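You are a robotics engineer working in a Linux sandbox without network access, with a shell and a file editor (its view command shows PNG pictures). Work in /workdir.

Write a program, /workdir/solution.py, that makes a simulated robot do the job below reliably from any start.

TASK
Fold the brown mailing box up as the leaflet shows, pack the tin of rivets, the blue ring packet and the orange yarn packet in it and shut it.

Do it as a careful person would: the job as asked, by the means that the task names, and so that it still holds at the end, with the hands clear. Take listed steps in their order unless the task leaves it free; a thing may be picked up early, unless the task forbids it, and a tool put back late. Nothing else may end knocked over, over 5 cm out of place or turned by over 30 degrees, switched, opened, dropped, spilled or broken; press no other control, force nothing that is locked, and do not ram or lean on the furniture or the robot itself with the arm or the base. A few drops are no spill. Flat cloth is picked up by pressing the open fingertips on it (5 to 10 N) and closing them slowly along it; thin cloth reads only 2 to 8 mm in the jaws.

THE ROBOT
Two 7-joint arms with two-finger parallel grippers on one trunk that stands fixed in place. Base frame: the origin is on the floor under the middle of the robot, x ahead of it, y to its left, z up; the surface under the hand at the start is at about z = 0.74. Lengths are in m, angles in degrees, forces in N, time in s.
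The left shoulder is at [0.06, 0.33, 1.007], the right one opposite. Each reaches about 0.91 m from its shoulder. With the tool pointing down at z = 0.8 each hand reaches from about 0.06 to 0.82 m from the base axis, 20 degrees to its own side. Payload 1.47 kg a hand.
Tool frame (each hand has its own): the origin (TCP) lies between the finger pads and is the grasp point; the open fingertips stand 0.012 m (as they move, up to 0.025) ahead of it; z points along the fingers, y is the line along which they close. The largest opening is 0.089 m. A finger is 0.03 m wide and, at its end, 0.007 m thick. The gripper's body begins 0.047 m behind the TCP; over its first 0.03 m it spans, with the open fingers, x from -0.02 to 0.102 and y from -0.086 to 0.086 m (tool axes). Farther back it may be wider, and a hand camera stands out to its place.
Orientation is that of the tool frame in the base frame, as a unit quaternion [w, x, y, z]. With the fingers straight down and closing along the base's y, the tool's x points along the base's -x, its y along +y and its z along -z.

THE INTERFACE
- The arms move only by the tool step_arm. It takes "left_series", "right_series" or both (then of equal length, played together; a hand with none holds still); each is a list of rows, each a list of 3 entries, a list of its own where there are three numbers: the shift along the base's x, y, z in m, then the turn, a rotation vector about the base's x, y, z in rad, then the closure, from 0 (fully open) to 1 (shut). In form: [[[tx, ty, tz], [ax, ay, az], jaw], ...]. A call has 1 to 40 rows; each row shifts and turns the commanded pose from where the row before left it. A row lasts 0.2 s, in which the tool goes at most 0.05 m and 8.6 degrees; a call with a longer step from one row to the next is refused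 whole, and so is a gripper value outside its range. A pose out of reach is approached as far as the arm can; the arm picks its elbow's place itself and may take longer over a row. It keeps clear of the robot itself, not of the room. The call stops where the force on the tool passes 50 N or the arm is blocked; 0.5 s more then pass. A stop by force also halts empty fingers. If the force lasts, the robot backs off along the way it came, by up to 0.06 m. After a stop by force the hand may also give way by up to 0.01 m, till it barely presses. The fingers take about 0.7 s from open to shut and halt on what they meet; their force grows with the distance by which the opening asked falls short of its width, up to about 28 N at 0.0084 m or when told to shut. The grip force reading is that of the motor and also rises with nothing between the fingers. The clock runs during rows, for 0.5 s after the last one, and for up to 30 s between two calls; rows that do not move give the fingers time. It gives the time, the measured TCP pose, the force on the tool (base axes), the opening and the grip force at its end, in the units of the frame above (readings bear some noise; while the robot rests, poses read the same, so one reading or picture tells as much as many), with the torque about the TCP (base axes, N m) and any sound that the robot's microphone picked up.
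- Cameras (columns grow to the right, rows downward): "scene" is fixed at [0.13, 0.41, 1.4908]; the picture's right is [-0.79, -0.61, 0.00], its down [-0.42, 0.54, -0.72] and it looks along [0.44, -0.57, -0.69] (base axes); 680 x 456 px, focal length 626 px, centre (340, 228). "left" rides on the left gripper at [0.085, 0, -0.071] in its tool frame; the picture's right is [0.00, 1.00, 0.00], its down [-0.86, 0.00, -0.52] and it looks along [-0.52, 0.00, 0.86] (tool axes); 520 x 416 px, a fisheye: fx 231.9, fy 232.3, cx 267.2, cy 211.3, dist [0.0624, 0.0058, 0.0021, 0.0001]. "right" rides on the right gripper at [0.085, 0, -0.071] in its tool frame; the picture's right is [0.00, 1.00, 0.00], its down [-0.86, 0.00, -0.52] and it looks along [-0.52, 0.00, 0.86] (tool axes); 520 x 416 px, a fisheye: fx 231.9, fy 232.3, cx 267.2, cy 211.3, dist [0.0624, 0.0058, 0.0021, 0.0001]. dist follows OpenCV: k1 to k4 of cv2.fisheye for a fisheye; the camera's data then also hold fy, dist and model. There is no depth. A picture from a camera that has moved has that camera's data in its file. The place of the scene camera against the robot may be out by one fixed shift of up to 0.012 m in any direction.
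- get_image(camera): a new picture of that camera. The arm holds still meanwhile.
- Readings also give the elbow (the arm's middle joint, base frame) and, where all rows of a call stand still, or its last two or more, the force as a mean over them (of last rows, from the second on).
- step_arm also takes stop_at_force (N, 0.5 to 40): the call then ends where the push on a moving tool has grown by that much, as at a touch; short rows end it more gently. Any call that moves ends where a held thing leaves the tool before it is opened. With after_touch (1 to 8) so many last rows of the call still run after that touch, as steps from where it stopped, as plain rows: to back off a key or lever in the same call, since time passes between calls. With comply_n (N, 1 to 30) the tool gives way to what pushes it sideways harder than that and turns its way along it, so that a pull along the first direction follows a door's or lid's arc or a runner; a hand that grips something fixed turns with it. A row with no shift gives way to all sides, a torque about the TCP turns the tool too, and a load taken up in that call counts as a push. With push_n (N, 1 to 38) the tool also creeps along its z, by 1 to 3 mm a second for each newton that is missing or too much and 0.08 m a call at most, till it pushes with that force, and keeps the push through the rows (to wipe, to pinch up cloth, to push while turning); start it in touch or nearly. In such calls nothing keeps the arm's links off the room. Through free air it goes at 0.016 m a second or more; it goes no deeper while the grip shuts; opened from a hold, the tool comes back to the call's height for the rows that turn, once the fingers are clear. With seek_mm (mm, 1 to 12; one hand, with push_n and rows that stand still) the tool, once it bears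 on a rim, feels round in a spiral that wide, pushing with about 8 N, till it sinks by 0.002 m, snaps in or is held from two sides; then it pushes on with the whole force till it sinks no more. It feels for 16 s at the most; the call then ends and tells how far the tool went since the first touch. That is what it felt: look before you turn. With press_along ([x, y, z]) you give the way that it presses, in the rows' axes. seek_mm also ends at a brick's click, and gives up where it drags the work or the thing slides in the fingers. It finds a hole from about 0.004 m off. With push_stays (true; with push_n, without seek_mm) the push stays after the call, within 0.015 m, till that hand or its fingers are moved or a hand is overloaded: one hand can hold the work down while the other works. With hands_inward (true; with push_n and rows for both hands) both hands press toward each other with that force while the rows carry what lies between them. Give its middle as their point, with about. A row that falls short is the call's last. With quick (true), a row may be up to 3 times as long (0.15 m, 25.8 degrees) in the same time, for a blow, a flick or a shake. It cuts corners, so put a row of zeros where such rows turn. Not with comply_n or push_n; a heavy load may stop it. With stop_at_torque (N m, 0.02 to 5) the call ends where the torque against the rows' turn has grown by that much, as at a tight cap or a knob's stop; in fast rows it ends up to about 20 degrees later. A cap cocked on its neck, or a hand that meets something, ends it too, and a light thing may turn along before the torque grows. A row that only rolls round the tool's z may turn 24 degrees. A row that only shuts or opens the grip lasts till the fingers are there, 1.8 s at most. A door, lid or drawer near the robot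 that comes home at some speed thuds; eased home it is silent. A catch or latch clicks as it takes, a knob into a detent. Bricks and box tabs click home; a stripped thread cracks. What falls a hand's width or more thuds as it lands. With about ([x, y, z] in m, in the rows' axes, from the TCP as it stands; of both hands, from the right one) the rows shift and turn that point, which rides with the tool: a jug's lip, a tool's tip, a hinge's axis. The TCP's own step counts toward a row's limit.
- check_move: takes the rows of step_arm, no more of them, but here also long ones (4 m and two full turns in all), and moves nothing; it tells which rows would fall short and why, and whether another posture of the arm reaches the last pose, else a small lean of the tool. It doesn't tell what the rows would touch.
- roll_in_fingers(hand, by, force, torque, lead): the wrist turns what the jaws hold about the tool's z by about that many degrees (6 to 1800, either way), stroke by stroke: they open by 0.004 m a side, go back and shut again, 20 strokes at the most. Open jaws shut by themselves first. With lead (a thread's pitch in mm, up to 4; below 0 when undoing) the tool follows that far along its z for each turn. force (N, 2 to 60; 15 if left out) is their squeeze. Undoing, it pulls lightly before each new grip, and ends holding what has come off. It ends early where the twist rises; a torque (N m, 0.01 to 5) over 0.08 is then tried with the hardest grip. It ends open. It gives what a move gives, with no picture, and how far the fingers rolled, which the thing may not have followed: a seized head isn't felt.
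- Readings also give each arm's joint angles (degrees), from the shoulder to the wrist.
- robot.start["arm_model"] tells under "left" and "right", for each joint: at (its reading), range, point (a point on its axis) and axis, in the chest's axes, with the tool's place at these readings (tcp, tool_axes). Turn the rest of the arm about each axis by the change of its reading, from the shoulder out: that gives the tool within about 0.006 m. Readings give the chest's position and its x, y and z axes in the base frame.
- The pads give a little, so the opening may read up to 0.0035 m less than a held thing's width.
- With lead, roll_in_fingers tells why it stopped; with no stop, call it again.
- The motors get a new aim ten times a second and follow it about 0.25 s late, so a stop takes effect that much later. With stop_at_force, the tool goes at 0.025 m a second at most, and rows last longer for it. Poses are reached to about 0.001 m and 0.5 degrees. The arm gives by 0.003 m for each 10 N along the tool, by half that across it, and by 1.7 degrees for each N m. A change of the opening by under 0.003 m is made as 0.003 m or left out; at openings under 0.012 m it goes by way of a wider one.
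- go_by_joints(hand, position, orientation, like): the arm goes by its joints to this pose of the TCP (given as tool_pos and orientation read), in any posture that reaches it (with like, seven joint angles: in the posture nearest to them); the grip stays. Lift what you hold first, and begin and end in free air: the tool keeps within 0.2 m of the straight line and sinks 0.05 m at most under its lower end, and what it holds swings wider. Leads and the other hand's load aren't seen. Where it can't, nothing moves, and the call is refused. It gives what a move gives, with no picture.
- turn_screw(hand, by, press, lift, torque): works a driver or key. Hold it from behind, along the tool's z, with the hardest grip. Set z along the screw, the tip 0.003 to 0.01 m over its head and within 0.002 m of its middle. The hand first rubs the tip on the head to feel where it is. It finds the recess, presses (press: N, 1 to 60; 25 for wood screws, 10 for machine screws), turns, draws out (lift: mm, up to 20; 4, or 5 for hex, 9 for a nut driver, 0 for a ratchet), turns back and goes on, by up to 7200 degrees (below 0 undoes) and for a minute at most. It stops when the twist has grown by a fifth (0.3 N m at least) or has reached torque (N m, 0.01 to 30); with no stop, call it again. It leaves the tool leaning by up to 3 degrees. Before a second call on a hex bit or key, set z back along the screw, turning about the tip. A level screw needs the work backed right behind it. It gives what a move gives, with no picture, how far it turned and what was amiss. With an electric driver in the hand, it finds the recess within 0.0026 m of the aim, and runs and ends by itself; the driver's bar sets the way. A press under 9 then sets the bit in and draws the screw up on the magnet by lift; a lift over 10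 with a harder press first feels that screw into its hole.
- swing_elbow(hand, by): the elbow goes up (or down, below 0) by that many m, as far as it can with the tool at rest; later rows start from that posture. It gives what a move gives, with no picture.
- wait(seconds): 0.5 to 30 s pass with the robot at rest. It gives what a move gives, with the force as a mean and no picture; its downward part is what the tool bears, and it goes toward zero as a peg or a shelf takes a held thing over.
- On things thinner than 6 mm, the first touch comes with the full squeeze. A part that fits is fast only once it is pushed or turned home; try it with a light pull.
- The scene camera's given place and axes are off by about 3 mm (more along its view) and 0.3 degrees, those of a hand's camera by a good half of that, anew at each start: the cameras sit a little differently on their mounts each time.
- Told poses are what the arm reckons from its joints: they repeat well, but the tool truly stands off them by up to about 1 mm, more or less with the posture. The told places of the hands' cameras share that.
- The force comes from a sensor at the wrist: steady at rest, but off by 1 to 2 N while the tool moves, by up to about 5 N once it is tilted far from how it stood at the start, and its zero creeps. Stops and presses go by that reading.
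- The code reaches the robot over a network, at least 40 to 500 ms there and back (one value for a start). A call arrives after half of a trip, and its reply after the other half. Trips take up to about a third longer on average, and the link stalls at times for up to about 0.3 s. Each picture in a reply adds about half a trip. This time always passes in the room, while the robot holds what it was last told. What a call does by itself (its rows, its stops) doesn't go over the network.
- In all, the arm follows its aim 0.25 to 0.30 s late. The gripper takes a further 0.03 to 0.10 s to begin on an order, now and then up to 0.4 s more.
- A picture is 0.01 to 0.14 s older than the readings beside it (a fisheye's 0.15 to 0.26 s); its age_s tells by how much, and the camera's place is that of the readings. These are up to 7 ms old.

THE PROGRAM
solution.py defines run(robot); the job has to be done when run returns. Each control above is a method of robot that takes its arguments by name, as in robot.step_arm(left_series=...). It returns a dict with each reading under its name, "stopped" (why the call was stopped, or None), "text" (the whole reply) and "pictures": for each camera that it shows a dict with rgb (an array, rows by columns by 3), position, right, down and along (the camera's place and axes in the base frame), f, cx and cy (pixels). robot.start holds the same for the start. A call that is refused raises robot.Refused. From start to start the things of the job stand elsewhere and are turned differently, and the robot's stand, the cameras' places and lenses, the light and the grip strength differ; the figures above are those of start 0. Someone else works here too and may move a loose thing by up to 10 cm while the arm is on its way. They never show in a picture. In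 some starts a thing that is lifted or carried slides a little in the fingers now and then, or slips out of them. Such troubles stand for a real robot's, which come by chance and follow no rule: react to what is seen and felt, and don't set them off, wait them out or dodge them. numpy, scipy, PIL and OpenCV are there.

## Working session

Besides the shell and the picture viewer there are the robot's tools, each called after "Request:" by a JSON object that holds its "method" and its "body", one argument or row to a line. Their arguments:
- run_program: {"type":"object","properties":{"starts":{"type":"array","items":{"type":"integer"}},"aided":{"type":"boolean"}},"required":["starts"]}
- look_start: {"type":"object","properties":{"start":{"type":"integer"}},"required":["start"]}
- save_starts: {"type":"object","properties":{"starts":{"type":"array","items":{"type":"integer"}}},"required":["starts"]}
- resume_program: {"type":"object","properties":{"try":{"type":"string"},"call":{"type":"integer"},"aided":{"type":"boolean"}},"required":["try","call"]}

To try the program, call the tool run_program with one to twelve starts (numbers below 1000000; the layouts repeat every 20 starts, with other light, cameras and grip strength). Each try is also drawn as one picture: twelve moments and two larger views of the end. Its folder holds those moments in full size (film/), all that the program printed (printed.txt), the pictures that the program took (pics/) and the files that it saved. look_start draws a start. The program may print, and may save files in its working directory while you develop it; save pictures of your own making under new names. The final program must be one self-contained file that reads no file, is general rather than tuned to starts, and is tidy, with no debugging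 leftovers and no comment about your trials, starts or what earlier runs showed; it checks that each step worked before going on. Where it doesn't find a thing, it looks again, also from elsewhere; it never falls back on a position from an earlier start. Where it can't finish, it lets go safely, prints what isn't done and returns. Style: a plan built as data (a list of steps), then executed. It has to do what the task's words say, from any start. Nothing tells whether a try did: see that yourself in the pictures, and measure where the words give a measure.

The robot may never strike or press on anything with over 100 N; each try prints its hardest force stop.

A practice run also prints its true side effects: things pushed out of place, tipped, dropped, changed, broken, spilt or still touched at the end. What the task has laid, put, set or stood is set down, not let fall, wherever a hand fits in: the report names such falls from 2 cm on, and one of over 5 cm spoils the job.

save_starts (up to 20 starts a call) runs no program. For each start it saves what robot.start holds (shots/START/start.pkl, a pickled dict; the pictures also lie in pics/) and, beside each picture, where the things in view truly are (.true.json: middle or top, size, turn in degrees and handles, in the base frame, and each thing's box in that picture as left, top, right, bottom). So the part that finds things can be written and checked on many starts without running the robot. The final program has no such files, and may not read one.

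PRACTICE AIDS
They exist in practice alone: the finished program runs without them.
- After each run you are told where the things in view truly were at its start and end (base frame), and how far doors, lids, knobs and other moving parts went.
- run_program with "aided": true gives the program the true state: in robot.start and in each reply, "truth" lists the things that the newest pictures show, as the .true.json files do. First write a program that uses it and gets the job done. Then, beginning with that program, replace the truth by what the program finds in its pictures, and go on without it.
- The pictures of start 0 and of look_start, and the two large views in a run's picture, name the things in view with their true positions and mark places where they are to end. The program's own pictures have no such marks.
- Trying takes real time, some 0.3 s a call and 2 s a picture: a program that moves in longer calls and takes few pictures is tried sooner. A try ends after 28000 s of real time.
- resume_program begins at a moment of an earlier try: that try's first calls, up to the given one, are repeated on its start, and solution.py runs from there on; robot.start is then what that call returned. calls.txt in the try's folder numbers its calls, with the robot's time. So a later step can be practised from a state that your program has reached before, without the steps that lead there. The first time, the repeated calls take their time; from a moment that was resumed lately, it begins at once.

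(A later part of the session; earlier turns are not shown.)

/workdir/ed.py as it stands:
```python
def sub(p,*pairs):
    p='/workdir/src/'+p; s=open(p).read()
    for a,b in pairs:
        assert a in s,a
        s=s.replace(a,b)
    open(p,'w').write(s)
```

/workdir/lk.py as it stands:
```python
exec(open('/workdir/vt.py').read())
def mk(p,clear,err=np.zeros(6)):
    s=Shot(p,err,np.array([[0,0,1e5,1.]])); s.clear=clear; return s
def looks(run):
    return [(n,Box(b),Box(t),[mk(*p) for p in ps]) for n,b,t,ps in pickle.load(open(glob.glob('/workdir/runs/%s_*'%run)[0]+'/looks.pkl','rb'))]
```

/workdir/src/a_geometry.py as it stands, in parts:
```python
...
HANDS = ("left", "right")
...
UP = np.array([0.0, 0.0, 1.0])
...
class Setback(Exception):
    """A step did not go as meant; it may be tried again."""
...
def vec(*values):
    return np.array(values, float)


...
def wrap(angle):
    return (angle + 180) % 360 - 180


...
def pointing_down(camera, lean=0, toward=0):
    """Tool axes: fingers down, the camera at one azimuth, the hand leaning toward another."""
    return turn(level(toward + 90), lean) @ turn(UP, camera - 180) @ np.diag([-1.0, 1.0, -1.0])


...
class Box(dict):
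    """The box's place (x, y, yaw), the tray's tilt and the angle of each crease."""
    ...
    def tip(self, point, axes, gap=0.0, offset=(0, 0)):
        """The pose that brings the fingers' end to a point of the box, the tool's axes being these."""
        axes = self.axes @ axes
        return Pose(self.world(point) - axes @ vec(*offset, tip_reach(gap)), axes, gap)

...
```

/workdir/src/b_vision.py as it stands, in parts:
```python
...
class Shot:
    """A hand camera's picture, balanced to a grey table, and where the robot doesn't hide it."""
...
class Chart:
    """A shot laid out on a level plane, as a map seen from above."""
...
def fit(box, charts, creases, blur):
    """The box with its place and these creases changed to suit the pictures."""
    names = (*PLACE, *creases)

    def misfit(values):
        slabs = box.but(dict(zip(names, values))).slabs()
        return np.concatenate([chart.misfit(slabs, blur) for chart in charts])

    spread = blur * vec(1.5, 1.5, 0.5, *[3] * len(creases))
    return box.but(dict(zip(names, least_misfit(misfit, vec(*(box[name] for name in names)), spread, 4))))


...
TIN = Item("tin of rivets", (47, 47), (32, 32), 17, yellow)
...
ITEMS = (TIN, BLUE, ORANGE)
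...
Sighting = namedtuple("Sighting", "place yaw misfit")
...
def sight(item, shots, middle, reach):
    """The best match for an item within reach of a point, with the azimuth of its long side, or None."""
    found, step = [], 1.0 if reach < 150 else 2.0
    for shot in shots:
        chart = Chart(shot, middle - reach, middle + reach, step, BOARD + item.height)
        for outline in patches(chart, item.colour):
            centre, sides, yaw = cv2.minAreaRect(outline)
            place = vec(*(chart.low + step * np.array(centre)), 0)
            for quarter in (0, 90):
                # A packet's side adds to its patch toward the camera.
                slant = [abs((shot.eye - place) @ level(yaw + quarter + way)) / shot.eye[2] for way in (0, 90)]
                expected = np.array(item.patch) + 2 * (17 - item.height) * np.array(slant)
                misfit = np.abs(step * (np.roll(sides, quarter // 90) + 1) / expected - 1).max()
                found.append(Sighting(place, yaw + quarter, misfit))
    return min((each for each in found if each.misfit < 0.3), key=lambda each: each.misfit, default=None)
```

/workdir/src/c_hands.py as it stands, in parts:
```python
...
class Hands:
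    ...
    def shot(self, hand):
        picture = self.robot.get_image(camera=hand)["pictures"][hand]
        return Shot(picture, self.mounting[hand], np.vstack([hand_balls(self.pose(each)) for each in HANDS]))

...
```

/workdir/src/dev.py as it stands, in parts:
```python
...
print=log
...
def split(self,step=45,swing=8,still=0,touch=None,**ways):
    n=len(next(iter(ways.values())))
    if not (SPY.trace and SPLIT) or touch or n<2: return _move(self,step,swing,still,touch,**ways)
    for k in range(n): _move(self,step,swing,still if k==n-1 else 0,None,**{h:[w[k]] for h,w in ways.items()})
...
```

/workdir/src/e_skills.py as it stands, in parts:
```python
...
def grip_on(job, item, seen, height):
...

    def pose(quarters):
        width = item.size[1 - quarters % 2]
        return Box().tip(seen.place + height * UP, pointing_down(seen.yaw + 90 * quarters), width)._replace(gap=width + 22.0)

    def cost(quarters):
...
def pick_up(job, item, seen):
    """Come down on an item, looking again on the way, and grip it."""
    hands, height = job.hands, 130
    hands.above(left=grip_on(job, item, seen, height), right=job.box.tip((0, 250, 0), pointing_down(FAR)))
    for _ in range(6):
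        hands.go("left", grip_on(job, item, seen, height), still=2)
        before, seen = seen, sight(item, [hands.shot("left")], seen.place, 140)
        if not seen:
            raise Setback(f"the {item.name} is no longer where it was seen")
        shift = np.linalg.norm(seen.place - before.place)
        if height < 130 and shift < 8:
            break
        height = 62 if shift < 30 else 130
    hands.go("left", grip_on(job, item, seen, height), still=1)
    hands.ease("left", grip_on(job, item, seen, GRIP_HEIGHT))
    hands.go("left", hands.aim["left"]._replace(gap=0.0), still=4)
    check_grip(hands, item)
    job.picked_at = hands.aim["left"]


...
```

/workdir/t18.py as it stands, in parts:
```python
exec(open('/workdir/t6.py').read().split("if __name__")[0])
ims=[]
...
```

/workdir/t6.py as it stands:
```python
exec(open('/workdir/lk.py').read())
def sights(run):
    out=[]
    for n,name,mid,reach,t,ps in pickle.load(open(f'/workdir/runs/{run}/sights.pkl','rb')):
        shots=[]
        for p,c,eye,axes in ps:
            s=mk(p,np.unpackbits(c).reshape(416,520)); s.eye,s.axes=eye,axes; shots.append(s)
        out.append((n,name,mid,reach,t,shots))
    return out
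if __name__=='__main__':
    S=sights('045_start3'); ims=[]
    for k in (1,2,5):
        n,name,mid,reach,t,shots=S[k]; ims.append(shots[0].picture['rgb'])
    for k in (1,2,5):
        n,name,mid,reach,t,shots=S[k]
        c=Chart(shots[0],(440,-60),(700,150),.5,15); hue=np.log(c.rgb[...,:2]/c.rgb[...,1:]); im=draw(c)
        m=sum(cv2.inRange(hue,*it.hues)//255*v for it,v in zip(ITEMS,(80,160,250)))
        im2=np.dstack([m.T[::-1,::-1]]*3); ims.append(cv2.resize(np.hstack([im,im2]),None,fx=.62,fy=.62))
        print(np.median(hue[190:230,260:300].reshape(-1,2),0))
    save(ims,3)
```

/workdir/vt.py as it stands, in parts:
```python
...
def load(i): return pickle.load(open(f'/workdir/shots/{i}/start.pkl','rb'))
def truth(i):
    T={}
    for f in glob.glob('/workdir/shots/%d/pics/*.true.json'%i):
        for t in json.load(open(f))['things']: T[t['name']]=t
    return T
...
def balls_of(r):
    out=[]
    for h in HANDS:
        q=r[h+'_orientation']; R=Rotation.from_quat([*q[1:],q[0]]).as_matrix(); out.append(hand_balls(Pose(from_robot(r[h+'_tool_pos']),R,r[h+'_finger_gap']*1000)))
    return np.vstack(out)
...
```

View /workdir/v/a.png

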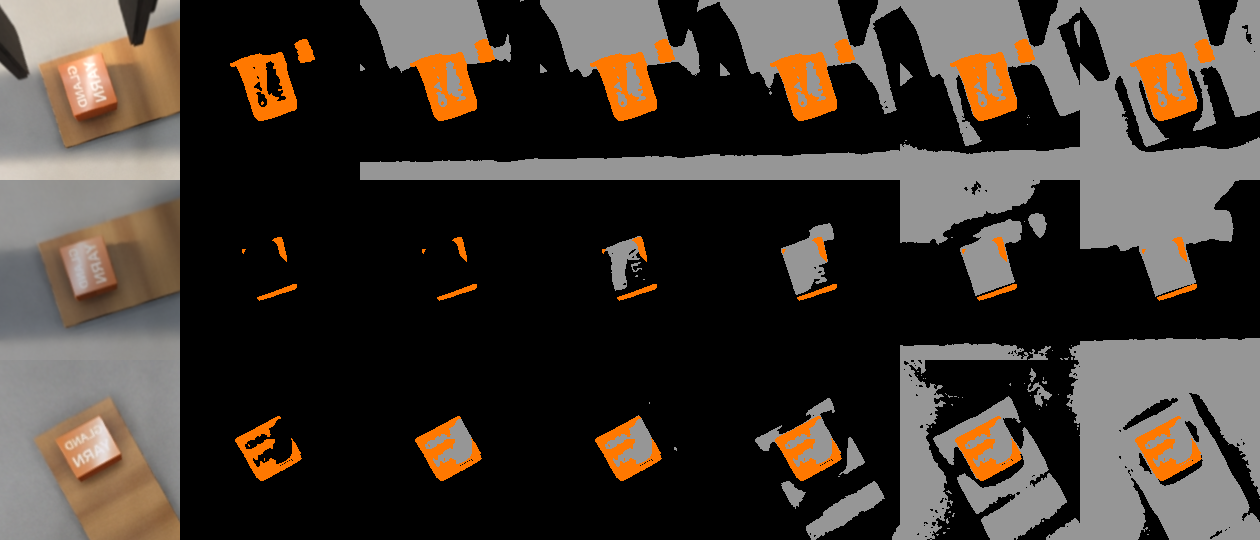

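```bash
cd /workdir; python - <<'E'
from ed import sub
sub('b_vision.py',
('''                misfit = np.abs(step * (np.roll(sides, quarter // 90) + 1) / expected - 1).max()
                found.append(Sighting(place, yaw + quarter, misfit))
    return min((each for each in found if each.misfit < 0.3)''','''                misfit = np.abs(step * (np.roll(sides, quarter // 90) + 1) / expected - 1).max()
                found.append(Sighting(place, yaw + quarter, misfit + raggedness))
    return min((each for each in found if each.misfit < 0.42)'''),
('''            place = vec(*(chart.low + step * np.array(centre)), 0)
''','''            place = vec(*(chart.low + step * np.array(centre)), 0)
            raggedness = 1 - cv2.contourArea(outline) / max(np.prod(sides), 1)
'''))
sub('e_skills.py',
('''    def pose(quarters):
        width = item.size[1 - quarters % 2]
        return Box().tip(seen.place + height * UP, pointing_down(seen.yaw + 90 * quarters), width)._replace(gap=width + 22.0)
''','''    def pose(quarters):
        closed = Box().tip(seen.place + height * UP, pointing_down(seen.yaw + 90 * quarters), min(item.size))
        return closed._replace(gap=max(item.size) + 22.0)
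'''),
('''        before, seen = seen, sight(item, [hands.shot("left")], seen.place, 140)
        if not seen:
            raise Setback(f"the {item.name} is no longer where it was seen")
''','''        before, seen = seen, sight(item, [hands.shot("left")], seen.place, 140) or seen
'''))
E
cat > t12.py <<'E'
exec(open('/workdir/t6.py').read().split("if __name__")[0])
from multiprocessing import Pool
cv2.setNumThreads(1)
def rep(tag,it,shots,t,mid,reach):
    c=np.array(t['centre'][:2])*1000; vis=any(Chart(s,c-30,c+30,3,15).seen.all() for s in shots)
    r=sight(it,shots,mid,reach)
    if not vis and not r: return
    e=c-r.place[:2] if r else None
    ye=abs(wrap(2*(t['yaw']-r.yaw))/2) if r and it is not TIN else 0
    if r is None or np.abs(e).max()>(8 if reach>200 else 4) or ye>6: print(tag,it.name[:4],reach,e,round(ye),r and round(r.misfit,2),flush=True)
    else: return (*e,r.misfit)
def job(run):
    if isinstance(run,int):
        r=load(run); T=truth(run); sh=[Shot(r['pictures'][h],np.zeros(6),balls_of(r)) for h in HANDS]
        return [rep(run,it,sh,T[it.name],vec(550,50,0),420) for it in ITEMS]
    return [rep('%s@%d'%(run,n),[i for i in ITEMS if i.name==name][0],shots,t,mid,reach) for n,name,mid,reach,t,shots in sights(run) if t]
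if __name__=='__main__':
    good=[g for r in Pool(6).map(job,sys.argv[1:]+list(range(20)),1) for g in r if g]
    print(len(good),np.abs(good).max(0),np.percentile(np.array(good)[:,2],[50,90,98]))
E
nproc; time OMP_NUM_THREADS=1 python t12.py $(ls runs | grep -E '^05[148]_')
```

```text
2
051_start0@363 blue 140 [1.33 4.19] 0 0.19
058_start31@460 oran 140 None 0 None
058_start31@470 oran 140 None 0 None
058_start31@472 oran 140 None 0 None
058_start31@482 oran 140 None 0 None
058_start38@384 blue 140 [-0.38  4.15] 1 0.16
301 [6.21 7.7  0.38] [0.15 0.25 0.32]
real	2m9.939s
user	2m47.959s
sys	0m9.907s
```

```bash
cd /workdir && wc -l src/*.py && cat build.sh && cat src/f_plan.py && cat src/dev.py
```

```text
  186 src/a_geometry.py
  248 src/b_vision.py
  177 src/c_hands.py
   70 src/d_job.py
  105 src/dev.py
  436 src/e_skills.py
   71 src/f_plan.py
 1293 total
#!/bin/sh
# build.sh            -> final;  build.sh 'RESUME=None;LAST=99;TRACE=();TRIES=3' -> dev
cd /workdir; cat src/a_*.py src/b_*.py src/c_*.py src/d_*.py src/e_*.py src/f_*.py > solution.py
if [ -n "$1" ]; then cat src/dev.py >> solution.py; echo "RESUME=None;LAST=99;TRACE=()" >> solution.py; echo "$1" >> solution.py; fi
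python -c "exec(open('solution.py').read())"


# ---------------------------------------------------------------- the plan

# result gives for each crease the angle it should spring back to, and the least and the most that will do.
Step = namedtuple("Step", "name action settings result")
TRIES = 3

SIDE_FOLD = dict(spot=(0, -18), lean=22, camera=BACK, lift_at=12, push_at=35, over=133, pause=8)
WING_FOLD = dict(spot=(0, 168), lean=17, camera=BACK, lift_at=202, push_at=226, over=165, pause=8)
FLAP_FOLD = dict(spot=(24, 175), lean=17, camera=FAR, lift_at=-35, push_at=-35, over=120, pause=2, gap=34)
SQUARE = (90, 90, 90)

PLAN = [
    Step("find the blank", survey, {}, {}),
    Step("bring the blank within reach", slide, dict(inset=140, margin=35, y=-130), {}),
    Step("calibrate the cameras", calibrate, {}, {}),
    Step("fold up the near side", fold_up, dict(panel="near side", **SIDE_FOLD), {"near side": (75, 62, 100)}),
    Step("fold up the far side", fold_up, dict(panel="far side", **SIDE_FOLD), {"far side": (75, 62, 100)}),
    Step("fold in the back ears", fold_ears, dict(end=BACK, over=155, pause=6),
         {"near back ear": (88, 50, 130), "far back ear": (88, 50, 130)}),
    Step("fold in the front ears", fold_ears, dict(end=FRONT, over=138, pause=4),
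         {"near front ear": (79, 50, 130), "far front ear": (79, 50, 130)}),
    Step("fold up the front wall", raise_front, {}, {"front wall": (50, 25, 75), "wall top": (10, -20, 70)}),
    Step("bring the front within reach", bring_near, dict(spot=(-45, -73), reach=685, y=-130), {}),
    Step("roll the front over and lock its tabs", roll_wall, {},
         {"front wall": (90, 75, 125), "wall top": SQUARE, "inner wall": SQUARE, "near side": SQUARE,
          "far side": SQUARE, "near front ear": SQUARE, "far front ear": SQUARE}),
    Step("bring the lid within reach", bring_near, dict(spot=(0, 168), reach=735, y=-90), {}),
    Step("crease the back wall", crease_back_wall, {}, {"tilt": (40, 25, 60)}),
    Step("fold up the near wing", fold_up, dict(panel="near wing", **WING_FOLD), {"near wing": (95, 80, 125)}),
    Step("fold up the far wing", fold_up, dict(panel="far wing", **WING_FOLD), {"far wing": (95, 80, 125)}),
    Step("fold up the lid's flap", fold_up, dict(panel="flap", **FLAP_FOLD), {"flap": (65, 45, 100)}),
    Step("set the tray down", lower_tray, {}, {"tilt": (0, -6, 6), "back wall": (41, 25, 70)}),
    Step("pack the tin of rivets", pack, dict(item=TIN, spot=(-33, 24), camera=FAR), {}),
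    Step("pack the blue ring packet", pack, dict(item=BLUE, spot=(33, 22), camera=FAR), {}),
    Step("pack the orange yarn packet", pack, dict(item=ORANGE, spot=(-8, -31), camera=FRONT), {}),
    Step("shut the lid", shut_lid, {}, {"back wall": SQUARE, "lid": (90, 84, 100), "flap": SQUARE}),
]


def carry_out(job, step):
    """Do a step and check what came of it, a few times if need be. Tells whether it is done."""
    measured = [name for name, (_, least, most) in step.result.items() if least < most]
    for attempt in range(TRIES):
        try:
            if attempt:
                let_go(job)
                job.look(measured)
            step.action(job, **step.settings)
            job.box = job.box.but({name: angles[0] for name, angles in step.result.items()})
            if measured:
                job.look(measured)
            for name in measured:
                if not step.result[name][1] <= job.box[name] <= step.result[name][2]:
                    raise Setback(f"the {name} stands at {job.box[name]:.0f} degrees")
            return True
        except (Setback, job.hands.robot.Refused) as trouble:
            print(f"Could not {step.name}: {trouble}")
    return False


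def run(robot):
    job = Job(robot)
    for number, step in enumerate(PLAN):
        if not carry_out(job, step):
            print("Not done:", "; ".join(rest.name for rest in PLAN[number:]))
            with suppress(Setback, robot.Refused):
                let_go(job)
            return
    print("The box is folded, packed and shut.")


# ======================= DEV HOOKS (never in the final file)
import pickle, glob, copy, builtins, time, traceback
np.set_printoptions(suppress=True, linewidth=220, precision=1)
def log(*a):
    with open('log.txt','a') as f: builtins.print(*a,file=f)
print=log
TN={'near side':'right side','far side':'left side','near front ear':'right front ear','far front ear':'left front ear','near back ear':'right back ear','far back ear':'left back ear','front wall':'front wall','wall top':'wall top','inner wall':'inner wall','back wall':'back wall','lid':'lid','near wing':'right lid wing','far wing':'left lid wing','flap':'lid flap'}
AB=lambda n:n if n in('lid','flap','tilt') else ''.join(w[0] for w in n.split())
PIV={'right side':(76.5,0),'left side':(-76.5,0),'front wall':(0,-76.5),'back wall':(0,76.5)}
class Spy:
    def __init__(s,robot,n=0): s._r=robot; s.n=n; s.start=robot.start; s.Refused=robot.Refused; s.T={}; s.reset(); s.job=None; s.trace=False; s.last=None
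    def reset(s): s.j6=[999,999]; s.j5=[0,0]; s.cl=999; s.F=[0,0]; s.j7=[0,0]; s.j4=[999,999]
    def __getattr__(s,k):
        f=getattr(s._r,k)
        def g(**kw):
            s.n+=1; r=f(**kw); s.last=r if k!='get_image' else s.last
            for t in r.get('truth') or []: s.T[t['name']]=t
            for i,h in enumerate(HANDS):
                q=r.get(h+'_joint angles')
                if q: s.j6[i]=min(s.j6[i],q[5]); s.j5[i]=max(s.j5[i],abs(q[4])); s.j7[i]=max(s.j7[i],abs(q[6])); s.j4[i]=min(s.j4[i],q[3]); s.F[i]=max(s.F[i],np.linalg.norm(r[h+'_wrist_force']))
            x=[l[:200] for l in r.get('text','').split('\n') if ('heard' in l or 'stopped' in l or 'reach' in l) and not l.startswith('stops so far') and 'as much as was asked' not in l]
            if x: log('    @%d'%s.n,x)
            if s.trace and k in('step_arm','wait'): s.state('   @%d'%s.n,True)
            return r
        return g
    def true_box(s):
        b=s.T.get('brown mailing box')
        if not b: return None
        out=Box({n:s.T['brown mailing box '+m]['now'] for n,m in TN.items() if 'now' in s.T.get('brown mailing box '+m,{})})
        yaw=b['yaw']; tilt=b['tilt']; c=np.array(b['centre'])*1000
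        a,d=s.T.get('brown mailing box right side'),s.T.get('brown mailing box left side')
        if a and d:
            v=np.array(a['pivot'])-d['pivot']; y2=np.degrees(np.arctan2(v[1],v[0]))
            if abs(wrap(y2-yaw))<1: yaw=yaw+wrap(y2-yaw)/2
        o=c-turn(UP,yaw)@tipped((0,0,1.5),tilt)
        out.update(x=o[0],y=o[1],yaw=yaw,tilt=tilt); out['back wall']=out['back wall']-tilt
        return out
    def state(s,tag,hands=False):
        t=s.true_box(); b=s.job.box; o=''
        if hands:
            for h in HANDS:
                H=s.job.hands; H.reading=s.last; p=H.pose(h); tip=b.local(p.place+p.axes[:,2]*tip_reach(p.gap))
                if tip[2]<190: o+='%s%s g%.0f F%s '%(h[0],np.round(tip),p.gap,H.force(h)@b.axes)+(str(vec(*s.last[h+'_joint angles'])) if h in JOINTS else '')
        if t:
            o+='err%s %.1f '%(b.local(t.origin)[:2],wrap(t['yaw']-b['yaw']))
            o+=' '.join('%s=%.0f'%(AB(n),t[n])+('/%.0f'%b[n] if not hands and abs(b[n]-t[n])>4 else '') for n in (SHOW if hands and SHOW else list(TN)+['tilt']) if (abs(t[n])>1.5 or abs(b[n])>4) and not (b[n]==90 and abs(t[n]-90)<2.5))
            o+=''.join(' %s%s'%(i.name[0],np.round(t.local(from_robot(s.T[i.name]['centre']))).astype(int)) for i in ITEMS if i.name in s.T and np.abs(t.local(from_robot(s.T[i.name]['centre']))).max()<100)
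        else: o+=' '.join('%s=%.0f'%(AB(n),b[n]) for n in list(TN)+['tilt'] if abs(b[n])>1 and b[n]!=90)
        log(tag,o)
_in_steps=in_steps
def in_steps(start,stops,step,swing):
    fr=_in_steps(start,stops,step,swing)
    for f in fr:
        A,B=(hand_balls({**start,**f}[h]) for h in HANDS)
        SPY.cl=min(SPY.cl,(np.linalg.norm(A[:,None,:3]-B[None,:,:3],axis=2)-A[:,3][:,None]-B[:,3][None]).min())
    return fr
_move=Hands.move
def split(self,step=45,swing=8,still=0,touch=None,**ways):
    n=len(next(iter(ways.values())))
    if not (SPY.trace and SPLIT) or touch or n<2: return _move(self,step,swing,still,touch,**ways)
    for k in range(n): _move(self,step,swing,still if k==n-1 else 0,None,**{h:[w[k]] for h,w in ways.items()})
Hands.move=split; SPLIT=True
_agreement=agreement
def agreement(box,charts):
    a=_agreement(box,charts); SPY.agree.append(round(float(a),2))
    SPY.looks.append((SPY.n,dict(box),dict(SPY.true_box() or {}),[(c.shot.picture,c.shot.clear,SPY.job.hands.mounting[h].copy()) for c,h in zip(charts,HANDS)])); return a
_me=mounting_errors
def mounting_errors(box,shots):
    t0=time.time(); e=_me(box,shots); log('   mount',{h:np.round(v,2).tolist() for h,v in e.items()},'%.0fs'%(time.time()-t0))
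    pickle.dump((dict(box),dict(SPY.true_box() or {}),{h:[(s.picture,s.clear) for s in v] for h,v in shots.items()}),open('calib.pkl','wb')); return e
_sight=sight
def sight(item,shots,middle,reach):
    r=_sight(item,shots,middle,reach); t=SPY.T.get(item.name)
    SPY.sights.append((SPY.n,item.name,middle,reach,t,[(s.picture,np.packbits(s.clear),s.eye,s.axes) for s in shots]))
    o='none' if r is None else '%s y%.0f m%.2f'%(np.round(r.place[:2]),r.yaw%180,r.misfit)
    if t and r: o+=' err%s z%.0f y%.0f t%.0f'%(np.array(t['centre'][:2])*1000-r.place[:2],t['centre'][2]*1000-740,t['yaw']%180,t['tilt'])
    if VERBOSE or r is None or (t and np.abs(np.array(t['centre'][:2])*1000-r.place[:2]).max()>6): log('      see',item.name[:4],reach,o)
    return r
VERBOSE=False; SHOW=None; JOINTS=()
def run(robot):
    global SPY
    first=0; SPY=Spy(robot); SPY.agree=[]; SPY.looks=[]; SPY.sights=[]
    if RESUME:
        m,first=min(((pickle.load(open('/workdir/runs/%s/marks.pkl'%r,'rb'))[k],k) for r,k in RESUME),key=lambda c:abs(c[0]['reading']['time']-robot.start['time']))
        SPY.n=m['n']; SPY.T=m['T']; SPY.start={**m['reading'],**robot.start,'arm_model':m['arms'],'chest position':[0,0,1.0068]}
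    job=Job(SPY); SPY.job=job; SPY.last=SPY.start; marks={}
    if RESUME:
        job.hands.aim={h:Pose(*a) for h,a in m['aim'].items()}; job.box=Box(m['box'])
        for k,v in m['rest'].items(): setattr(job,k,v)
        job.hands.mounting=m['mount']; job.shots=[Shot(p,m['mount'][k],np.vstack([hand_balls(job.hands.pose(h)) for h in HANDS])) for p,k in zip(m['shots'],HANDS)]
    try:
        for number,step in list(enumerate(PLAN))[first:LAST+1]:
            marks[number]=copy.deepcopy(dict(n=SPY.n,mount=job.hands.mounting,T=SPY.T,arms=SPY.start['arm_model'],reading={k:v for k,v in job.hands.reading.items() if k!='pictures'},aim={h:tuple(a) for h,a in job.hands.aim.items()},box=dict(job.box),shots=[s.picture for s in job.shots],rest={k:v for k,v in vars(job).items() if k not in('hands','box','shots')}))
            pickle.dump(marks,open('marks.pkl','wb'))
            SPY.reset(); SPY.agree=[]; SPY.trace=number in TRACE; n0=SPY.n
            ok=carry_out(job,step); SPY.trace=False
            SPY.state('%d %s @%d t%.0f [%.0f %.0f %.0f] ag%s cl%.0f F%.0f/%.0f j4 %.0f/%.0f j5 %.0f/%.0f j6 %.0f/%.0f j7 %.0f/%.0f |'%(number,step.name[-16:],n0,job.hands.reading['time'],job.box['x'],job.box['y'],job.box['yaw'],SPY.agree,SPY.cl,*SPY.F,*SPY.j4,*SPY.j5,*SPY.j6,*SPY.j7))
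            if not ok: log('GAVE UP'); break
        else:
            marks[number+1]=copy.deepcopy(dict(n=SPY.n,mount=job.hands.mounting,T=SPY.T,arms=SPY.start['arm_model'],reading={k:v for k,v in job.hands.reading.items() if k!='pictures'},aim={h:tuple(a) for h,a in job.hands.aim.items()},box=dict(job.box),shots=[s.picture for s in job.shots],rest={k:v for k,v in vars(job).items() if k not in('hands','box','shots')}))
            pickle.dump(marks,open('marks.pkl','wb')); log('END @%d'%SPY.n)
    except Exception: log(traceback.format_exc())
    pickle.dump(SPY.looks,open('looks.pkl','wb')); pickle.dump(SPY.sights,open('sights.pkl','wb'))
```

```bash
cd /workdir && cat src/d_job.py
```

```text
# ---------------------------------------------------------------- what is known of the table

VIEWPOINTS = [((470, 220), (470, -220)), ((430, 100), (430, -400)), ((560, 320), (560, -100))]


def viewpoint(spot):
    return Box().tip((*spot, 290), pointing_down(0, 12, 180))


class Job:
    """The hands, the box as last seen, and the table."""

    def __init__(self, robot):
        self.hands = Hands(robot)
        self.box = Box(x=500, y=-200, yaw=180)
        self.shots, self.edge, self.picked_at = [], None, None

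    @property
    def middle(self):
        return vec(self.edge + 250, 50, 0)

    def look_from(self, left, right):
        self.hands.above(left=left, right=right)
        self.shots = [self.hands.shot(hand) for hand in HANDS]

    def look_over_box(self, camera=FAR, height=220):
        self.look_from(self.box.tip((10, -140, height), pointing_down(camera)),
                       self.box.tip((10, 120, height), pointing_down(camera)))

    def settle(self, box, creases):
        """Fit a guess at the box to the pictures. Tells whether the fit was good enough to keep."""
        charts = charts_round(box, self.shots, 80, 3.0)
        box = fit(box, charts, (), 9)
        for name in creases:
            box = scan(box, charts, name)
        box = fit(box, charts, creases, 5)
        charts = charts_round(box, self.shots, 20, 1.2)
        box = fit(box, charts, creases, 2)
        if agreement(box, charts) > 0.8:
            self.box = box
        return self.box is box

    def find(self, creases):
        """Search the whole table for the box, from one viewpoint after another."""
        for spots in VIEWPOINTS:
            self.look_from(*map(viewpoint, spots))
            if self.settle(search(self.box, self.shots, range(0, 360, 5)), creases):
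                return
        raise Setback("the box is not to be seen")

    def look(self, creases=()):
        """Measure the box's place and these creases."""
        for _ in range(2):
            self.look_over_box()
            if self.settle(self.box, creases):
                return
            if not self.settle(search(self.box, self.shots, self.box["yaw"] + np.arange(-40, 41, 5)), creases):
                self.find(creases)

    def seek(self, item):
        """Search the table for an item: in the newest pictures, and then from one viewpoint after another."""
        for spots in (None, *VIEWPOINTS):
            if spots:
                self.look_from(*map(viewpoint, spots))
            seen = sight(item, self.shots, self.middle, 420)
            if seen:
                return seen
        raise Setback(f"the {item.name} is not to be seen")
```

```bash
cd /workdir && cat src/e_skills.py
```

```text
# ---------------------------------------------------------------- working the card

SOFT, FIRM = vec(0.7, 0.7, 0.5), vec(0.35, 0.35, 0.3)
HOLD, PUSH = 26, 15
HOLDING = {"left": pointing_down(FRONT, 22, FRONT), "right": pointing_down(BACK, 22, BACK)}


def spoke(way, angle):
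    """The unit vector along a panel that lay this way and is folded up by this angle."""
    return level(way) * np.cos(np.radians(angle)) + UP * np.sin(np.radians(angle))


def survey(job):
    """Bring the arms into a good posture, and find the blank and the table's edge."""
    hands = job.hands
    for hand, spot in zip(HANDS, VIEWPOINTS[0]):
        hands.go(hand, hands.aim[hand]._replace(place=vec(400, 1.2 * spot[1], 350), gap=0.0))
    for hand in HANDS:
        hands.jump(hand, hands.aim[hand]._replace(axes=pointing_down(0)))
    job.find(())
    job.edge = table_edge(job.shots, job.box["x"] - 60)


def calibrate(job):
    """Learn how the cameras sit on the hands, by seeing the flat blank from several sides."""
    box, views = job.box, []
    for camera in (FRONT, FAR, BACK):
        job.look_over_box(camera)
        views.append(job.shots)
        if not job.settle(box, ()) or np.linalg.norm(job.box.origin - box.origin) > 15:
            raise Setback("the blank has moved")
    for hand, error in mounting_errors(job.box, dict(zip(HANDS, zip(*views)))).items():
        job.hands.mounting[hand] += error
    job.look()


def touch_card(hands, hand, pose):
    """Lower the shut fingertips toward a pose on the table till they touch the card that lies there."""
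    hands.go(hand, moved(pose, 60 * UP), still=2)
    hands.tare(hand)
    if not hands.go(hand, moved(pose, -6 * UP), touch=3) or hands.pose(hand).place[2] > pose.place[2] + 18:
        raise Setback("the card is not where it was seen")


def hold(hands, hand, pose, force):
    """Hold the box down, building the force up bit by bit so that it doesn't slide."""
    touch_card(hands, hand, pose)
    for share in (0.45, 0.8, 1, 1, 1):
        hands.go(hand, hands.bearing(hand, share * force * UP, FIRM), step=3)


def roomy_place(job, inset, margin, y):
    """The box set square near the table's edge, at this y or as far left as the things on the table allow."""
    goal = job.box.but({"x": max(job.edge + inset, 420), "y": 0, "yaw": 180})
    items = filter(None, (sight(item, job.shots, job.middle, 420) for item in ITEMS))
    things = np.vstack([clutter(job.box, job.shots, job.edge) - (0, margin), *(seen.place[:2] - (0, 75) for seen in items)])
    for slab in goal.slabs():
        abreast = things[(things[:, 0] > slab[:, 0].min() - 30) & (things[:, 0] < slab[:, 0].max() + 30)]
        y = min([y, *(abreast[:, 1] - slab[:, 1].max())])
    return goal.but({"y": y})


def drag(job, goal):
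    """Drag the box toward a place with one hand pressed on the floor and one on the lid, if both reach."""
    hands, box = job.hands, job.box
    spots = {"left": vec(0, -15, 0), "right": vec(0, 193, 0)}
    shift, twist = goal.origin - box.origin, wrap(goal["yaw"] - box["yaw"])
    if hands.arms["left"].span(box.world(spots["left"]))[0] > 800:
        spots, twist = {"right": vec(0, 15, 0)}, 0
    share = min(1, 150 / max(np.linalg.norm(goal.world(spot) - box.world(spot)) for spot in spots.values()))
    stages = [box.moved(part * shift, part * twist) for part in np.linspace(0, share, 5)]
    ways = {}
    for hand, spot in spots.items():
        # The fingertips slide ahead of the card by nearly a third of its way.
        slip = 0.3 * (stages[-1].world(spot) - box.world(spot)) @ stages[2].axes
        axes = stages[2].axes.T @ hands.arms[hand].reaching([stage.world(spot) for stage in stages])
        ways[hand] = [stage.tip(spot + part * slip, axes) for stage, part in zip(stages, np.linspace(-0.5, 0.5, 5))]
    hands.above(**{hand: way[0] for hand, way in ways.items()})
    for hand, way in ways.items():
        touch_card(hands, hand, way[0])
    pressed = {hand: hands.aim[hand].place - 2.5 * UP - way[0].place for hand, way in ways.items()}
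    job.box = stages[-1]
    hands.move(step=5, swing=2, **{hand: [moved(pose, pressed[hand]) for pose in way] for hand, way in ways.items()})


def slide(job, inset, margin, y):
    """Bring the box to where both hands can work on it; it goes left last, past what lies there."""
    goal = roomy_place(job, inset, margin, y)
    for _ in range(8):
        across, along, _ = np.abs(goal.origin - job.box.origin)
        twist = abs(wrap(goal["yaw"] - job.box["yaw"]))
        if max(across, along) < 12 and twist < 4:
            return
        waypoint = goal.but({"y": min(max(job.box["y"], -270), goal["y"])})
        with suppress(Setback):
            drag(job, goal if across < 40 and twist < 12 else waypoint)
        job.look()
    raise Setback("the box would not slide to its place")


def bring_near(job, spot, reach, y):
    """Slide the box left if a spot of it is too far from the left shoulder."""
    if job.hands.arms["left"].span(job.box.world((*spot, 0)))[0] > reach:
        slide(job, 115, 18, y)


def lift_edge(job, hand, camera, hinge, way, length, angles):
    """Raise a flat panel a little by the friction of a finger's pad on its edge, while the other hand holds."""
    hands, holder, heading = job.hands, OTHER[hand], way + job.box["yaw"]

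    def at(reach, height):
        return job.box.pad(hinge + level(way) * reach + UP * height, pointing_down(camera, 5, way), 62, way)

    hands.go(hand, at(length + 7, 60))
    hands.ease(hand, at(length + 7, 8))
    hands.go(hand, at(length + 7, -1), at(length - 6, -1), step=7)
    hands.go(holder, hands.bearing(holder, HOLD * UP - 0.6 * PUSH * level(heading), FIRM), step=3)
    for angle in angles:
        height = hands.pose(hand).place[2] - at(0, 0.8).place[2]
        step = length * (spoke(heading, angle) - spoke(heading, np.degrees(np.arcsin(np.clip(height / length, 0, 1)))))
        force = spoke(heading, angle) * PUSH - spoke(heading, angle + 90) * min(220, 15 * angle) / length
        counter = HOLD * UP - 0.75 * (force - force[2] * UP)
        hands.move(step=4, **{hand: [hands.bearing(hand, force, SOFT, step)],
                              holder: [hands.bearing(holder, counter, FIRM)]})
        if hands.force(hand) @ spoke(heading, angle) < 0.35 * PUSH:
            raise Setback("the panel's edge slipped off the finger")
    hands.move(step=6, **{hand: [at(length + 8, 8 + height / 2)], holder: [hands.bearing(holder, 20 * UP, FIRM)]})


def push_over(job, hand, camera, hinge, way, length, over, pause, gap):
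    """Get a fingertip under a panel that is a little raised, and bend it well past where it is to stay."""
    hands, box = job.hands, job.box

    def at(reach, height, lean=17):
        return box.pad(hinge + level(way) * reach + UP * height, pointing_down(camera, lean, way), gap, way)

    def behind(angle):
        point = spoke(0, angle) * (length - 10) + spoke(0, angle - 90) * CARD / 2
        return at(point[0], point[2] + CARD / 2, np.interp(angle, (50, 110), (17, 12)))

    if hands.aim[hand].place[2] > 100:
        hands.go(hand, at(length + 8, 60))
        hands.ease(hand, at(length + 8, 5))
    hands.go(hand, at(length + 8, 5), at(length - 10, 5), step=10)
    hands.go(hand, *map(behind, np.linspace(15, over, 9)), step=7)
    hands.wait(pause)
    hands.go(hand, *map(behind, np.linspace(over, 45, 5)), step=12)
    hands.go(hand, at(length + 8, 110))


def fold_up(job, panel, spot, lean, camera, lift_at, push_at, over, pause, gap=62):
    """Fold up a panel of the floor or the lid with the right hand, while the left holds at a spot."""
    _, way, offset, outline = PANELS[panel]
    length = max(np.array(outline) @ level(way)[:2]) - offset
    hinge = [level(way) * offset + np.abs(level(way + 90)) * along for along in (lift_at, push_at)]
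    hands, holding = job.hands, job.box.tip((*spot, 0), pointing_down(FRONT, lean, FRONT))
    beside = job.box.pad(hinge[0] + level(way) * (length + 8), pointing_down(camera, 5, way), 62, way)
    hands.above(left=holding, right=beside)
    hold(hands, "left", holding, HOLD)
    if job.box[panel] < 13:
        lift_edge(job, "right", camera, hinge[0], way, length, (1, 6, 13, 22, 32, 42))
    push_over(job, "right", camera, hinge[1], way, length, over, pause, gap)


def fold_ears(job, end, over, pause):
    """Bend in the two ears at the front or the back end, while the other hand holds the floor."""
    hands, box = job.hands, job.box
    hand, spot, name = ("left", (0, 25), "front") if end == FRONT else ("right", (0, -18), "back")
    lean = np.clip((hands.arms[hand].span(box.world(110 * level(end)))[0] - 560) / 4, 0, 28)
    holder, axes = OTHER[hand], pointing_down(end, lean, end)
    finger = np.array([(x, y, z) for z, width, depth in ((0, 16, 6), (-7, 9, 12), (-22, 9, 12), (-22, 16, 6))
                       for x in (-width, width) for y in (-depth, depth)]) @ axes.T

    def behind(side, angle, height=18):
        """The pose at which the fingers just touch the ear of this side, bent by this angle."""
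        way = PANELS[side][1]
        up, inward = spoke(way, box[side]), spoke(way, box[side] + 90)
        along, ahead = (turn(np.cross(level(end), inward), angle) @ v for v in (level(end), inward))
        point = level(way) * 76.5 + level(end) * 73.5 + UP * CARD / 2 + 20 * up + 36 * along
        point -= ahead * ((finger @ ahead).max() + CARD / 2)
        return box.tip((*point[:2], max(point[2], height + lean / 6)), axes)

    hands.above(**{hand: behind("far side", -14), holder: box.tip((*spot, 0), HOLDING[holder])})
    hold(hands, holder, box.tip((*spot, 0), HOLDING[holder]), 20)
    for side in ("far side", "near side"):
        hands.go(hand, behind(side, -14, 80), behind(side, -14, 58))
        hands.ease(hand, behind(side, -14))
        hands.go(hand, *(behind(side, angle) for angle in np.linspace(0, over, 12)), step=12, still=1)
        hands.wait(pause)
        hands.go(hand, *(behind(side, angle) for angle in np.linspace(over, 62, 5)), behind(side, 62, 80), step=20)


def raise_front(job):
    """Swing the whole front up by its far edge, which creases the front wall and the wall top."""
    hands, box = job.hands, job.box

    def at(y, z, lean=10):
        return box.pad((0, y, z), pointing_down(FAR, lean, FRONT), 62, FRONT)

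    hands.above(left=at(-178, 0), right=box.tip((0, 25, 0), HOLDING["right"]))
    hold(hands, "right", box.tip((0, 25, 0), HOLDING["right"]), HOLD)
    if 2 * box["front wall"] + box["wall top"] < 13:
        lift_edge(job, "left", FAR, vec(0, -124.5, 0), FRONT, 46.5, (1, 6, 13, 22, 32, 42, 52))
    else:
        hands.go("left", at(-180, 60, 20))
    hands.go("left", at(-180, 5, 20), at(-158, 5, 25), at(-150, 18, 30), step=10)
    hands.go("left", at(-141, 42, 28), at(-121, 64, 18), at(-89.5, 75), at(-70, 76), at(-56, 74), step=7)
    hands.wait(4)
    hands.go("left", at(-90, 82), at(-120, 78), at(-165, 70), at(-165, 120), step=15)


def roll_wall(job):
    """Roll the front over the ears, pinch it till the tabs are at their slots, and press them home."""
    hands, box = job.hands, job.box

    def hook(y, z):
        return box.tip((0, y, z), pointing_down(FRONT, 12, FRONT))

    def claw(y, z, lean, gap):
        return box.pad((-42, y, z), pointing_down(FAR, lean, FRONT), gap, FRONT)

    def on_ears(z):
        return box.tip((0, 75, z), pointing_down(BACK), WIDEST)

    def on_top(y, z):
        return box.tip((57, y, z), pointing_down(BACK, 25, 80))

    def pinch(*gaps):
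        for gap in gaps:
            hands.go("left", hands.aim["left"]._replace(gap=gap), still=4)

    # Pressing on the back ears keeps both sides upright.
    hands.above(left=hook(-165, 0), right=on_ears(0))
    hands.move(left=[hook(-165, 110)], right=[on_ears(70)])
    hands.ease("right", on_ears(58))
    hands.go("right", on_ears(46), on_ears(26), step=3, still=2)
    if hands.force("right")[2] < 4:
        raise Setback("the back ears are not under the fingers")
    for _ in range(3):
        hands.go("right", hands.bearing("right", 19 * UP, FIRM * UP), step=3)

    hands.go("left", hook(-165, 50))
    hands.go("left", hook(-138, 58), hook(-110, 68), hook(-80, 66), hook(-58, 57), hook(-42, 47), hook(-25, 43),
             hook(-21, 36), hook(-25, 28), hook(-32, 20), hook(-39, 15), step=6, still=1)
    job.box = box.but({"wall top": 38, "inner wall": 58})
    hands.wait(4)
    hands.go("left", hook(-28, 26), hook(-22, 40), hook(-30, 58), hook(-55, 76), hook(-75, 90), hook(-110, 110), step=10)
    hands.go("left", claw(-122, 95, 25, 86), claw(-122, 34, 25, 86))
    for stage in ((-100, 37, 25, 78), (-80, 38, 25, 62), (-79.5, 34, 20, 50), (-79.5, 24, 15, 46),
                  (-79.5, 16, 10, 37), (-79.5, 11, 5, 26), (-79, 9, 0, 18), (-78.5, 9, 0, 10)):
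        hands.go("left", claw(*stage), step=6, swing=3, still=2)
    hands.heard = ""
    pinch(0.0)
    if not 6 < hands.pose("left").gap < 12:
        raise Setback("the inner wall did not come up to the slots")

    # The tabs sink only once the sides are free and the pinch is slack.
    hands.go("right", on_ears(100), on_top(-20, 104), step=25)
    pinch(10.5)
    hold(hands, "right", on_top(-68, 44), 18)
    pinch(0.0, 10.5)
    for force in (26, 30, 30, 30):
        hands.go("right", hands.bearing("right", force * UP, FIRM), step=3)
    pinch(80.0)
    hands.go("right", on_top(-45, 100), step=20)
    if "click" not in hands.heard:
        raise Setback("the tabs did not click into their slots")


def crease_back_wall(job):
    """Hold the lid flat and tip the tray up on end, which creases the back wall."""
    hands, box = job.hands, job.box

    def at(y, tilt):
        return box.heel(tipped((0, y, 22), tilt), pointing_down(FRONT, np.interp(tilt, (40, 92), (20, 5)), FRONT))

    hands.above(left=at(-88, 0), right=box.tip((0, 150, 0), HOLDING["right"]))
    hold(hands, "right", box.tip((0, 150, 0), HOLDING["right"]), 22)
    hands.go("left", raised(at(-88, 0), 90))
    hands.ease("left", at(-88, 0))
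    hands.go("left", at(-68, 0), step=10, still=1)
    hands.go("left", *(at(-68 - tilt / 45, tilt) for tilt in (10, 25, 40, 55, 70, 82, 92)), step=10)
    hands.wait(8)
    hands.go("left", *(at(-70, tilt) for tilt in (80, 65, 50, 40)), at(-110, 40), step=20)


def lower_tray(job):
    """Press the tipped tray down, so that the lid rises instead."""
    hands, box = job.hands, job.box

    def at(z, tilt):
        return box.tip(tipped((0, -73, z), tilt), pointing_down(FRONT, 10, FRONT))

    hands.above(left=at(75, box["tilt"]), right=box.tip((0, 260, 0), pointing_down(FAR)))
    hands.go("left", at(75, box["tilt"]), *(at(47, tilt) for tilt in np.linspace(box["tilt"], 0, 5)), step=15, still=1)


def on_lid(angle, along):
    """A point on the lid's outer face; the back wall and then the lid take the angle between them."""
    wall = min(angle, 90)
    return vec(0, 76.5, CARD / 2) + 45.5 * spoke(BACK, wall) + along * spoke(BACK, angle) + spoke(BACK, angle - 90) * CARD / 2


def shut_lid(job):
    """Swing the lid over with the right hand, while the left tucks its flap in behind the front wall."""
    hands, box = job.hands, job.box
    start = min(box["back wall"], 55)

    def pushing(angle, along, lean):
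        axes = pointing_down(BACK, lean, BACK)
        if angle < 90 - lean:
            return box.heel(on_lid(angle, 142) + axes[:, 2] * (142 - along), axes)
        return box.heel(on_lid(angle, along), axes)

    def front(y, z):
        return box.heel((0, y, z), pointing_down(FRONT, 25, FRONT))

    def tucking(angle, bend, along):
        hinge = on_lid(angle, 142) + spoke(BACK, angle + 90) * CARD / 2
        return front(*(hinge + along * spoke(BACK, angle + bend) + spoke(BACK, angle + bend - 90) * CARD / 2)[1:])

    behind = moved(pushing(start, 124, 20), box.axes @ vec(0, 30, 0))
    hands.above(left=front(-88, 0), right=behind)
    hands.go("left", front(-88, 60))
    hands.ease("left", front(-88, 25))
    hands.go("left", front(-78, 25))
    hands.ease("right", behind)
    stages = [(angle, 124, 20) for angle in np.linspace(start, 90, 5)]
    stages += [(105, 105, 20), (120, 85, 20), (130, 70, 20), (140, 58, 20), (150, 48, 15), (158, 45, 10)]
    hands.go("right", *(pushing(*stage) for stage in stages), step=12, still=1)
    hands.go("left", front(-100, 30), front(-105, 72), tucking(158, 55, 26), tucking(158, 80, 25),
             tucking(158, 104, 24), step=12, still=1)
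    for angle, tuck in ((163, tucking(163, 104, 22)), (168, tucking(168, 104, 22)), (172, front(-63.5, 55)),
                        (176, front(-66, 55))):
        hands.move(left=[tuck], right=[pushing(angle, 45, 5)], step=5, still=1)
    hands.go("left", front(-90, 65), front(-90, 100))
    hands.go("right", pushing(180, 45, 0), pushing(184, 45, 0), step=3, still=2)


# ---------------------------------------------------------------- packing

GRIP_HEIGHT, CARRY_HEIGHT, OVER_WALL = 8, 32, 61


def grip_on(job, item, seen, height):
    """The open hand's pose over an item: its fingers clear of the box's walls, its camera to the left of the leaflet."""
    liked = min(65, job.hands.arms["left"].span(seen.place)[1] + 105)

    def pose(quarters):
        closed = Box().tip(seen.place + height * UP, pointing_down(seen.yaw + 90 * quarters), min(item.size))
        return closed._replace(gap=max(item.size) + 22.0)

    def cost(quarters):
        place, axes, gap = pose(quarters)
        corners = job.box.local(place + np.array([(x, y * (gap / 2 + 5), 0) for x in (-16, 0, 16) for y in (-1, 1)]) @ axes.T)
        room = np.abs(np.abs(corners[:, :2]).max(1) - 74).min()
        return abs(wrap(seen.yaw + 90 * quarters - liked)) + 20 * max(0, 13 - room)

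    return pose(min(range(4), key=cost))


def check_grip(hands, item):
    if not min(item.size) - 7 < hands.pose("left").gap < max(item.size) + 3:
        raise Setback(f"the {item.name} is not between the fingers")


def pick_up(job, item, seen):
    """Come down on an item, looking again on the way, and grip it."""
    hands, height = job.hands, 130
    hands.above(left=grip_on(job, item, seen, height), right=job.box.tip((0, 250, 0), pointing_down(FAR)))
    for _ in range(6):
        hands.go("left", grip_on(job, item, seen, height), still=2)
        before, seen = seen, sight(item, [hands.shot("left")], seen.place, 140) or seen
        shift = np.linalg.norm(seen.place - before.place)
        if height < 130 and shift < 8:
            break
        height = 62 if shift < 30 else 130
    hands.go("left", grip_on(job, item, seen, height), still=1)
    hands.ease("left", grip_on(job, item, seen, GRIP_HEIGHT))
    hands.go("left", hands.aim["left"]._replace(gap=0.0), still=4)
    check_grip(hands, item)
    job.picked_at = hands.aim["left"]


def set_down(job, pose):
    """Lower what the left hand holds till it rests, let go and rise."""
    hands, job.picked_at = job.hands, None
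    hands.tare("left")
    hands.go("left", moved(pose, -5 * UP), touch=3)
    hands.go("left", hands.aim["left"]._replace(gap=hands.pose("left").gap + 11), still=3)
    hands.go("left", moved(hands.aim["left"], 90 * UP), step=20)


def lies_inside(box, item, seen):
    """Whether an item lies in the box, clear of where the wings and the flap come down."""
    x, y, _ = box.local(seen.place)
    return abs(x) < 70 - min(item.size) / 2 and min(item.size) / 2 - 62 < y < 60


def pack(job, item, spot, camera):
    """Carry an item low over the table and the front wall, and set it down at its spot in the box."""
    hands, box = job.hands, job.box
    seen = job.seek(item)
    if not lies_inside(box, item, seen):
        pick_up(job, item, seen)
        width = hands.pose("left").gap

        def at(y, height):
            return box.tip((spot[0], y, height), pointing_down(camera), width)._replace(gap=0.0)

        if box.local(job.picked_at.place)[1] < -125:
            ways = [[moved(job.picked_at, (CARRY_HEIGHT - GRIP_HEIGHT) * UP), at(-135, CARRY_HEIGHT)], [at(-122, OVER_WALL)]]
        else:
            ways = [[moved(job.picked_at, (OVER_WALL - GRIP_HEIGHT) * UP)], []]
        ways[1] += [at(min(spot[1], -20), OVER_WALL), at(spot[1], CARRY_HEIGHT + 6)]
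        for way in ways:
            hands.go("left", *way, step=20, still=2)
            check_grip(hands, item)
        set_down(job, at(spot[1], CARD + GRIP_HEIGHT - BOARD))
        job.look()
    if not lies_inside(job.box, item, job.seek(item)):
        raise Setback(f"the {item.name} does not lie in the box")


def let_go(job):
    """Put a held item back where it was taken from, and free the hands of anything else."""
    hands = job.hands
    if job.picked_at and hands.grips("left"):
        hands.go("left", raised(hands.aim["left"], 90), raised(job.picked_at, 90), still=1)
        set_down(job, job.picked_at)
    job.picked_at = None
    for hand in filter(hands.grips, HANDS):
        hands.go(hand, hands.aim[hand]._replace(gap=80.0), still=4)
    hands.above()
```

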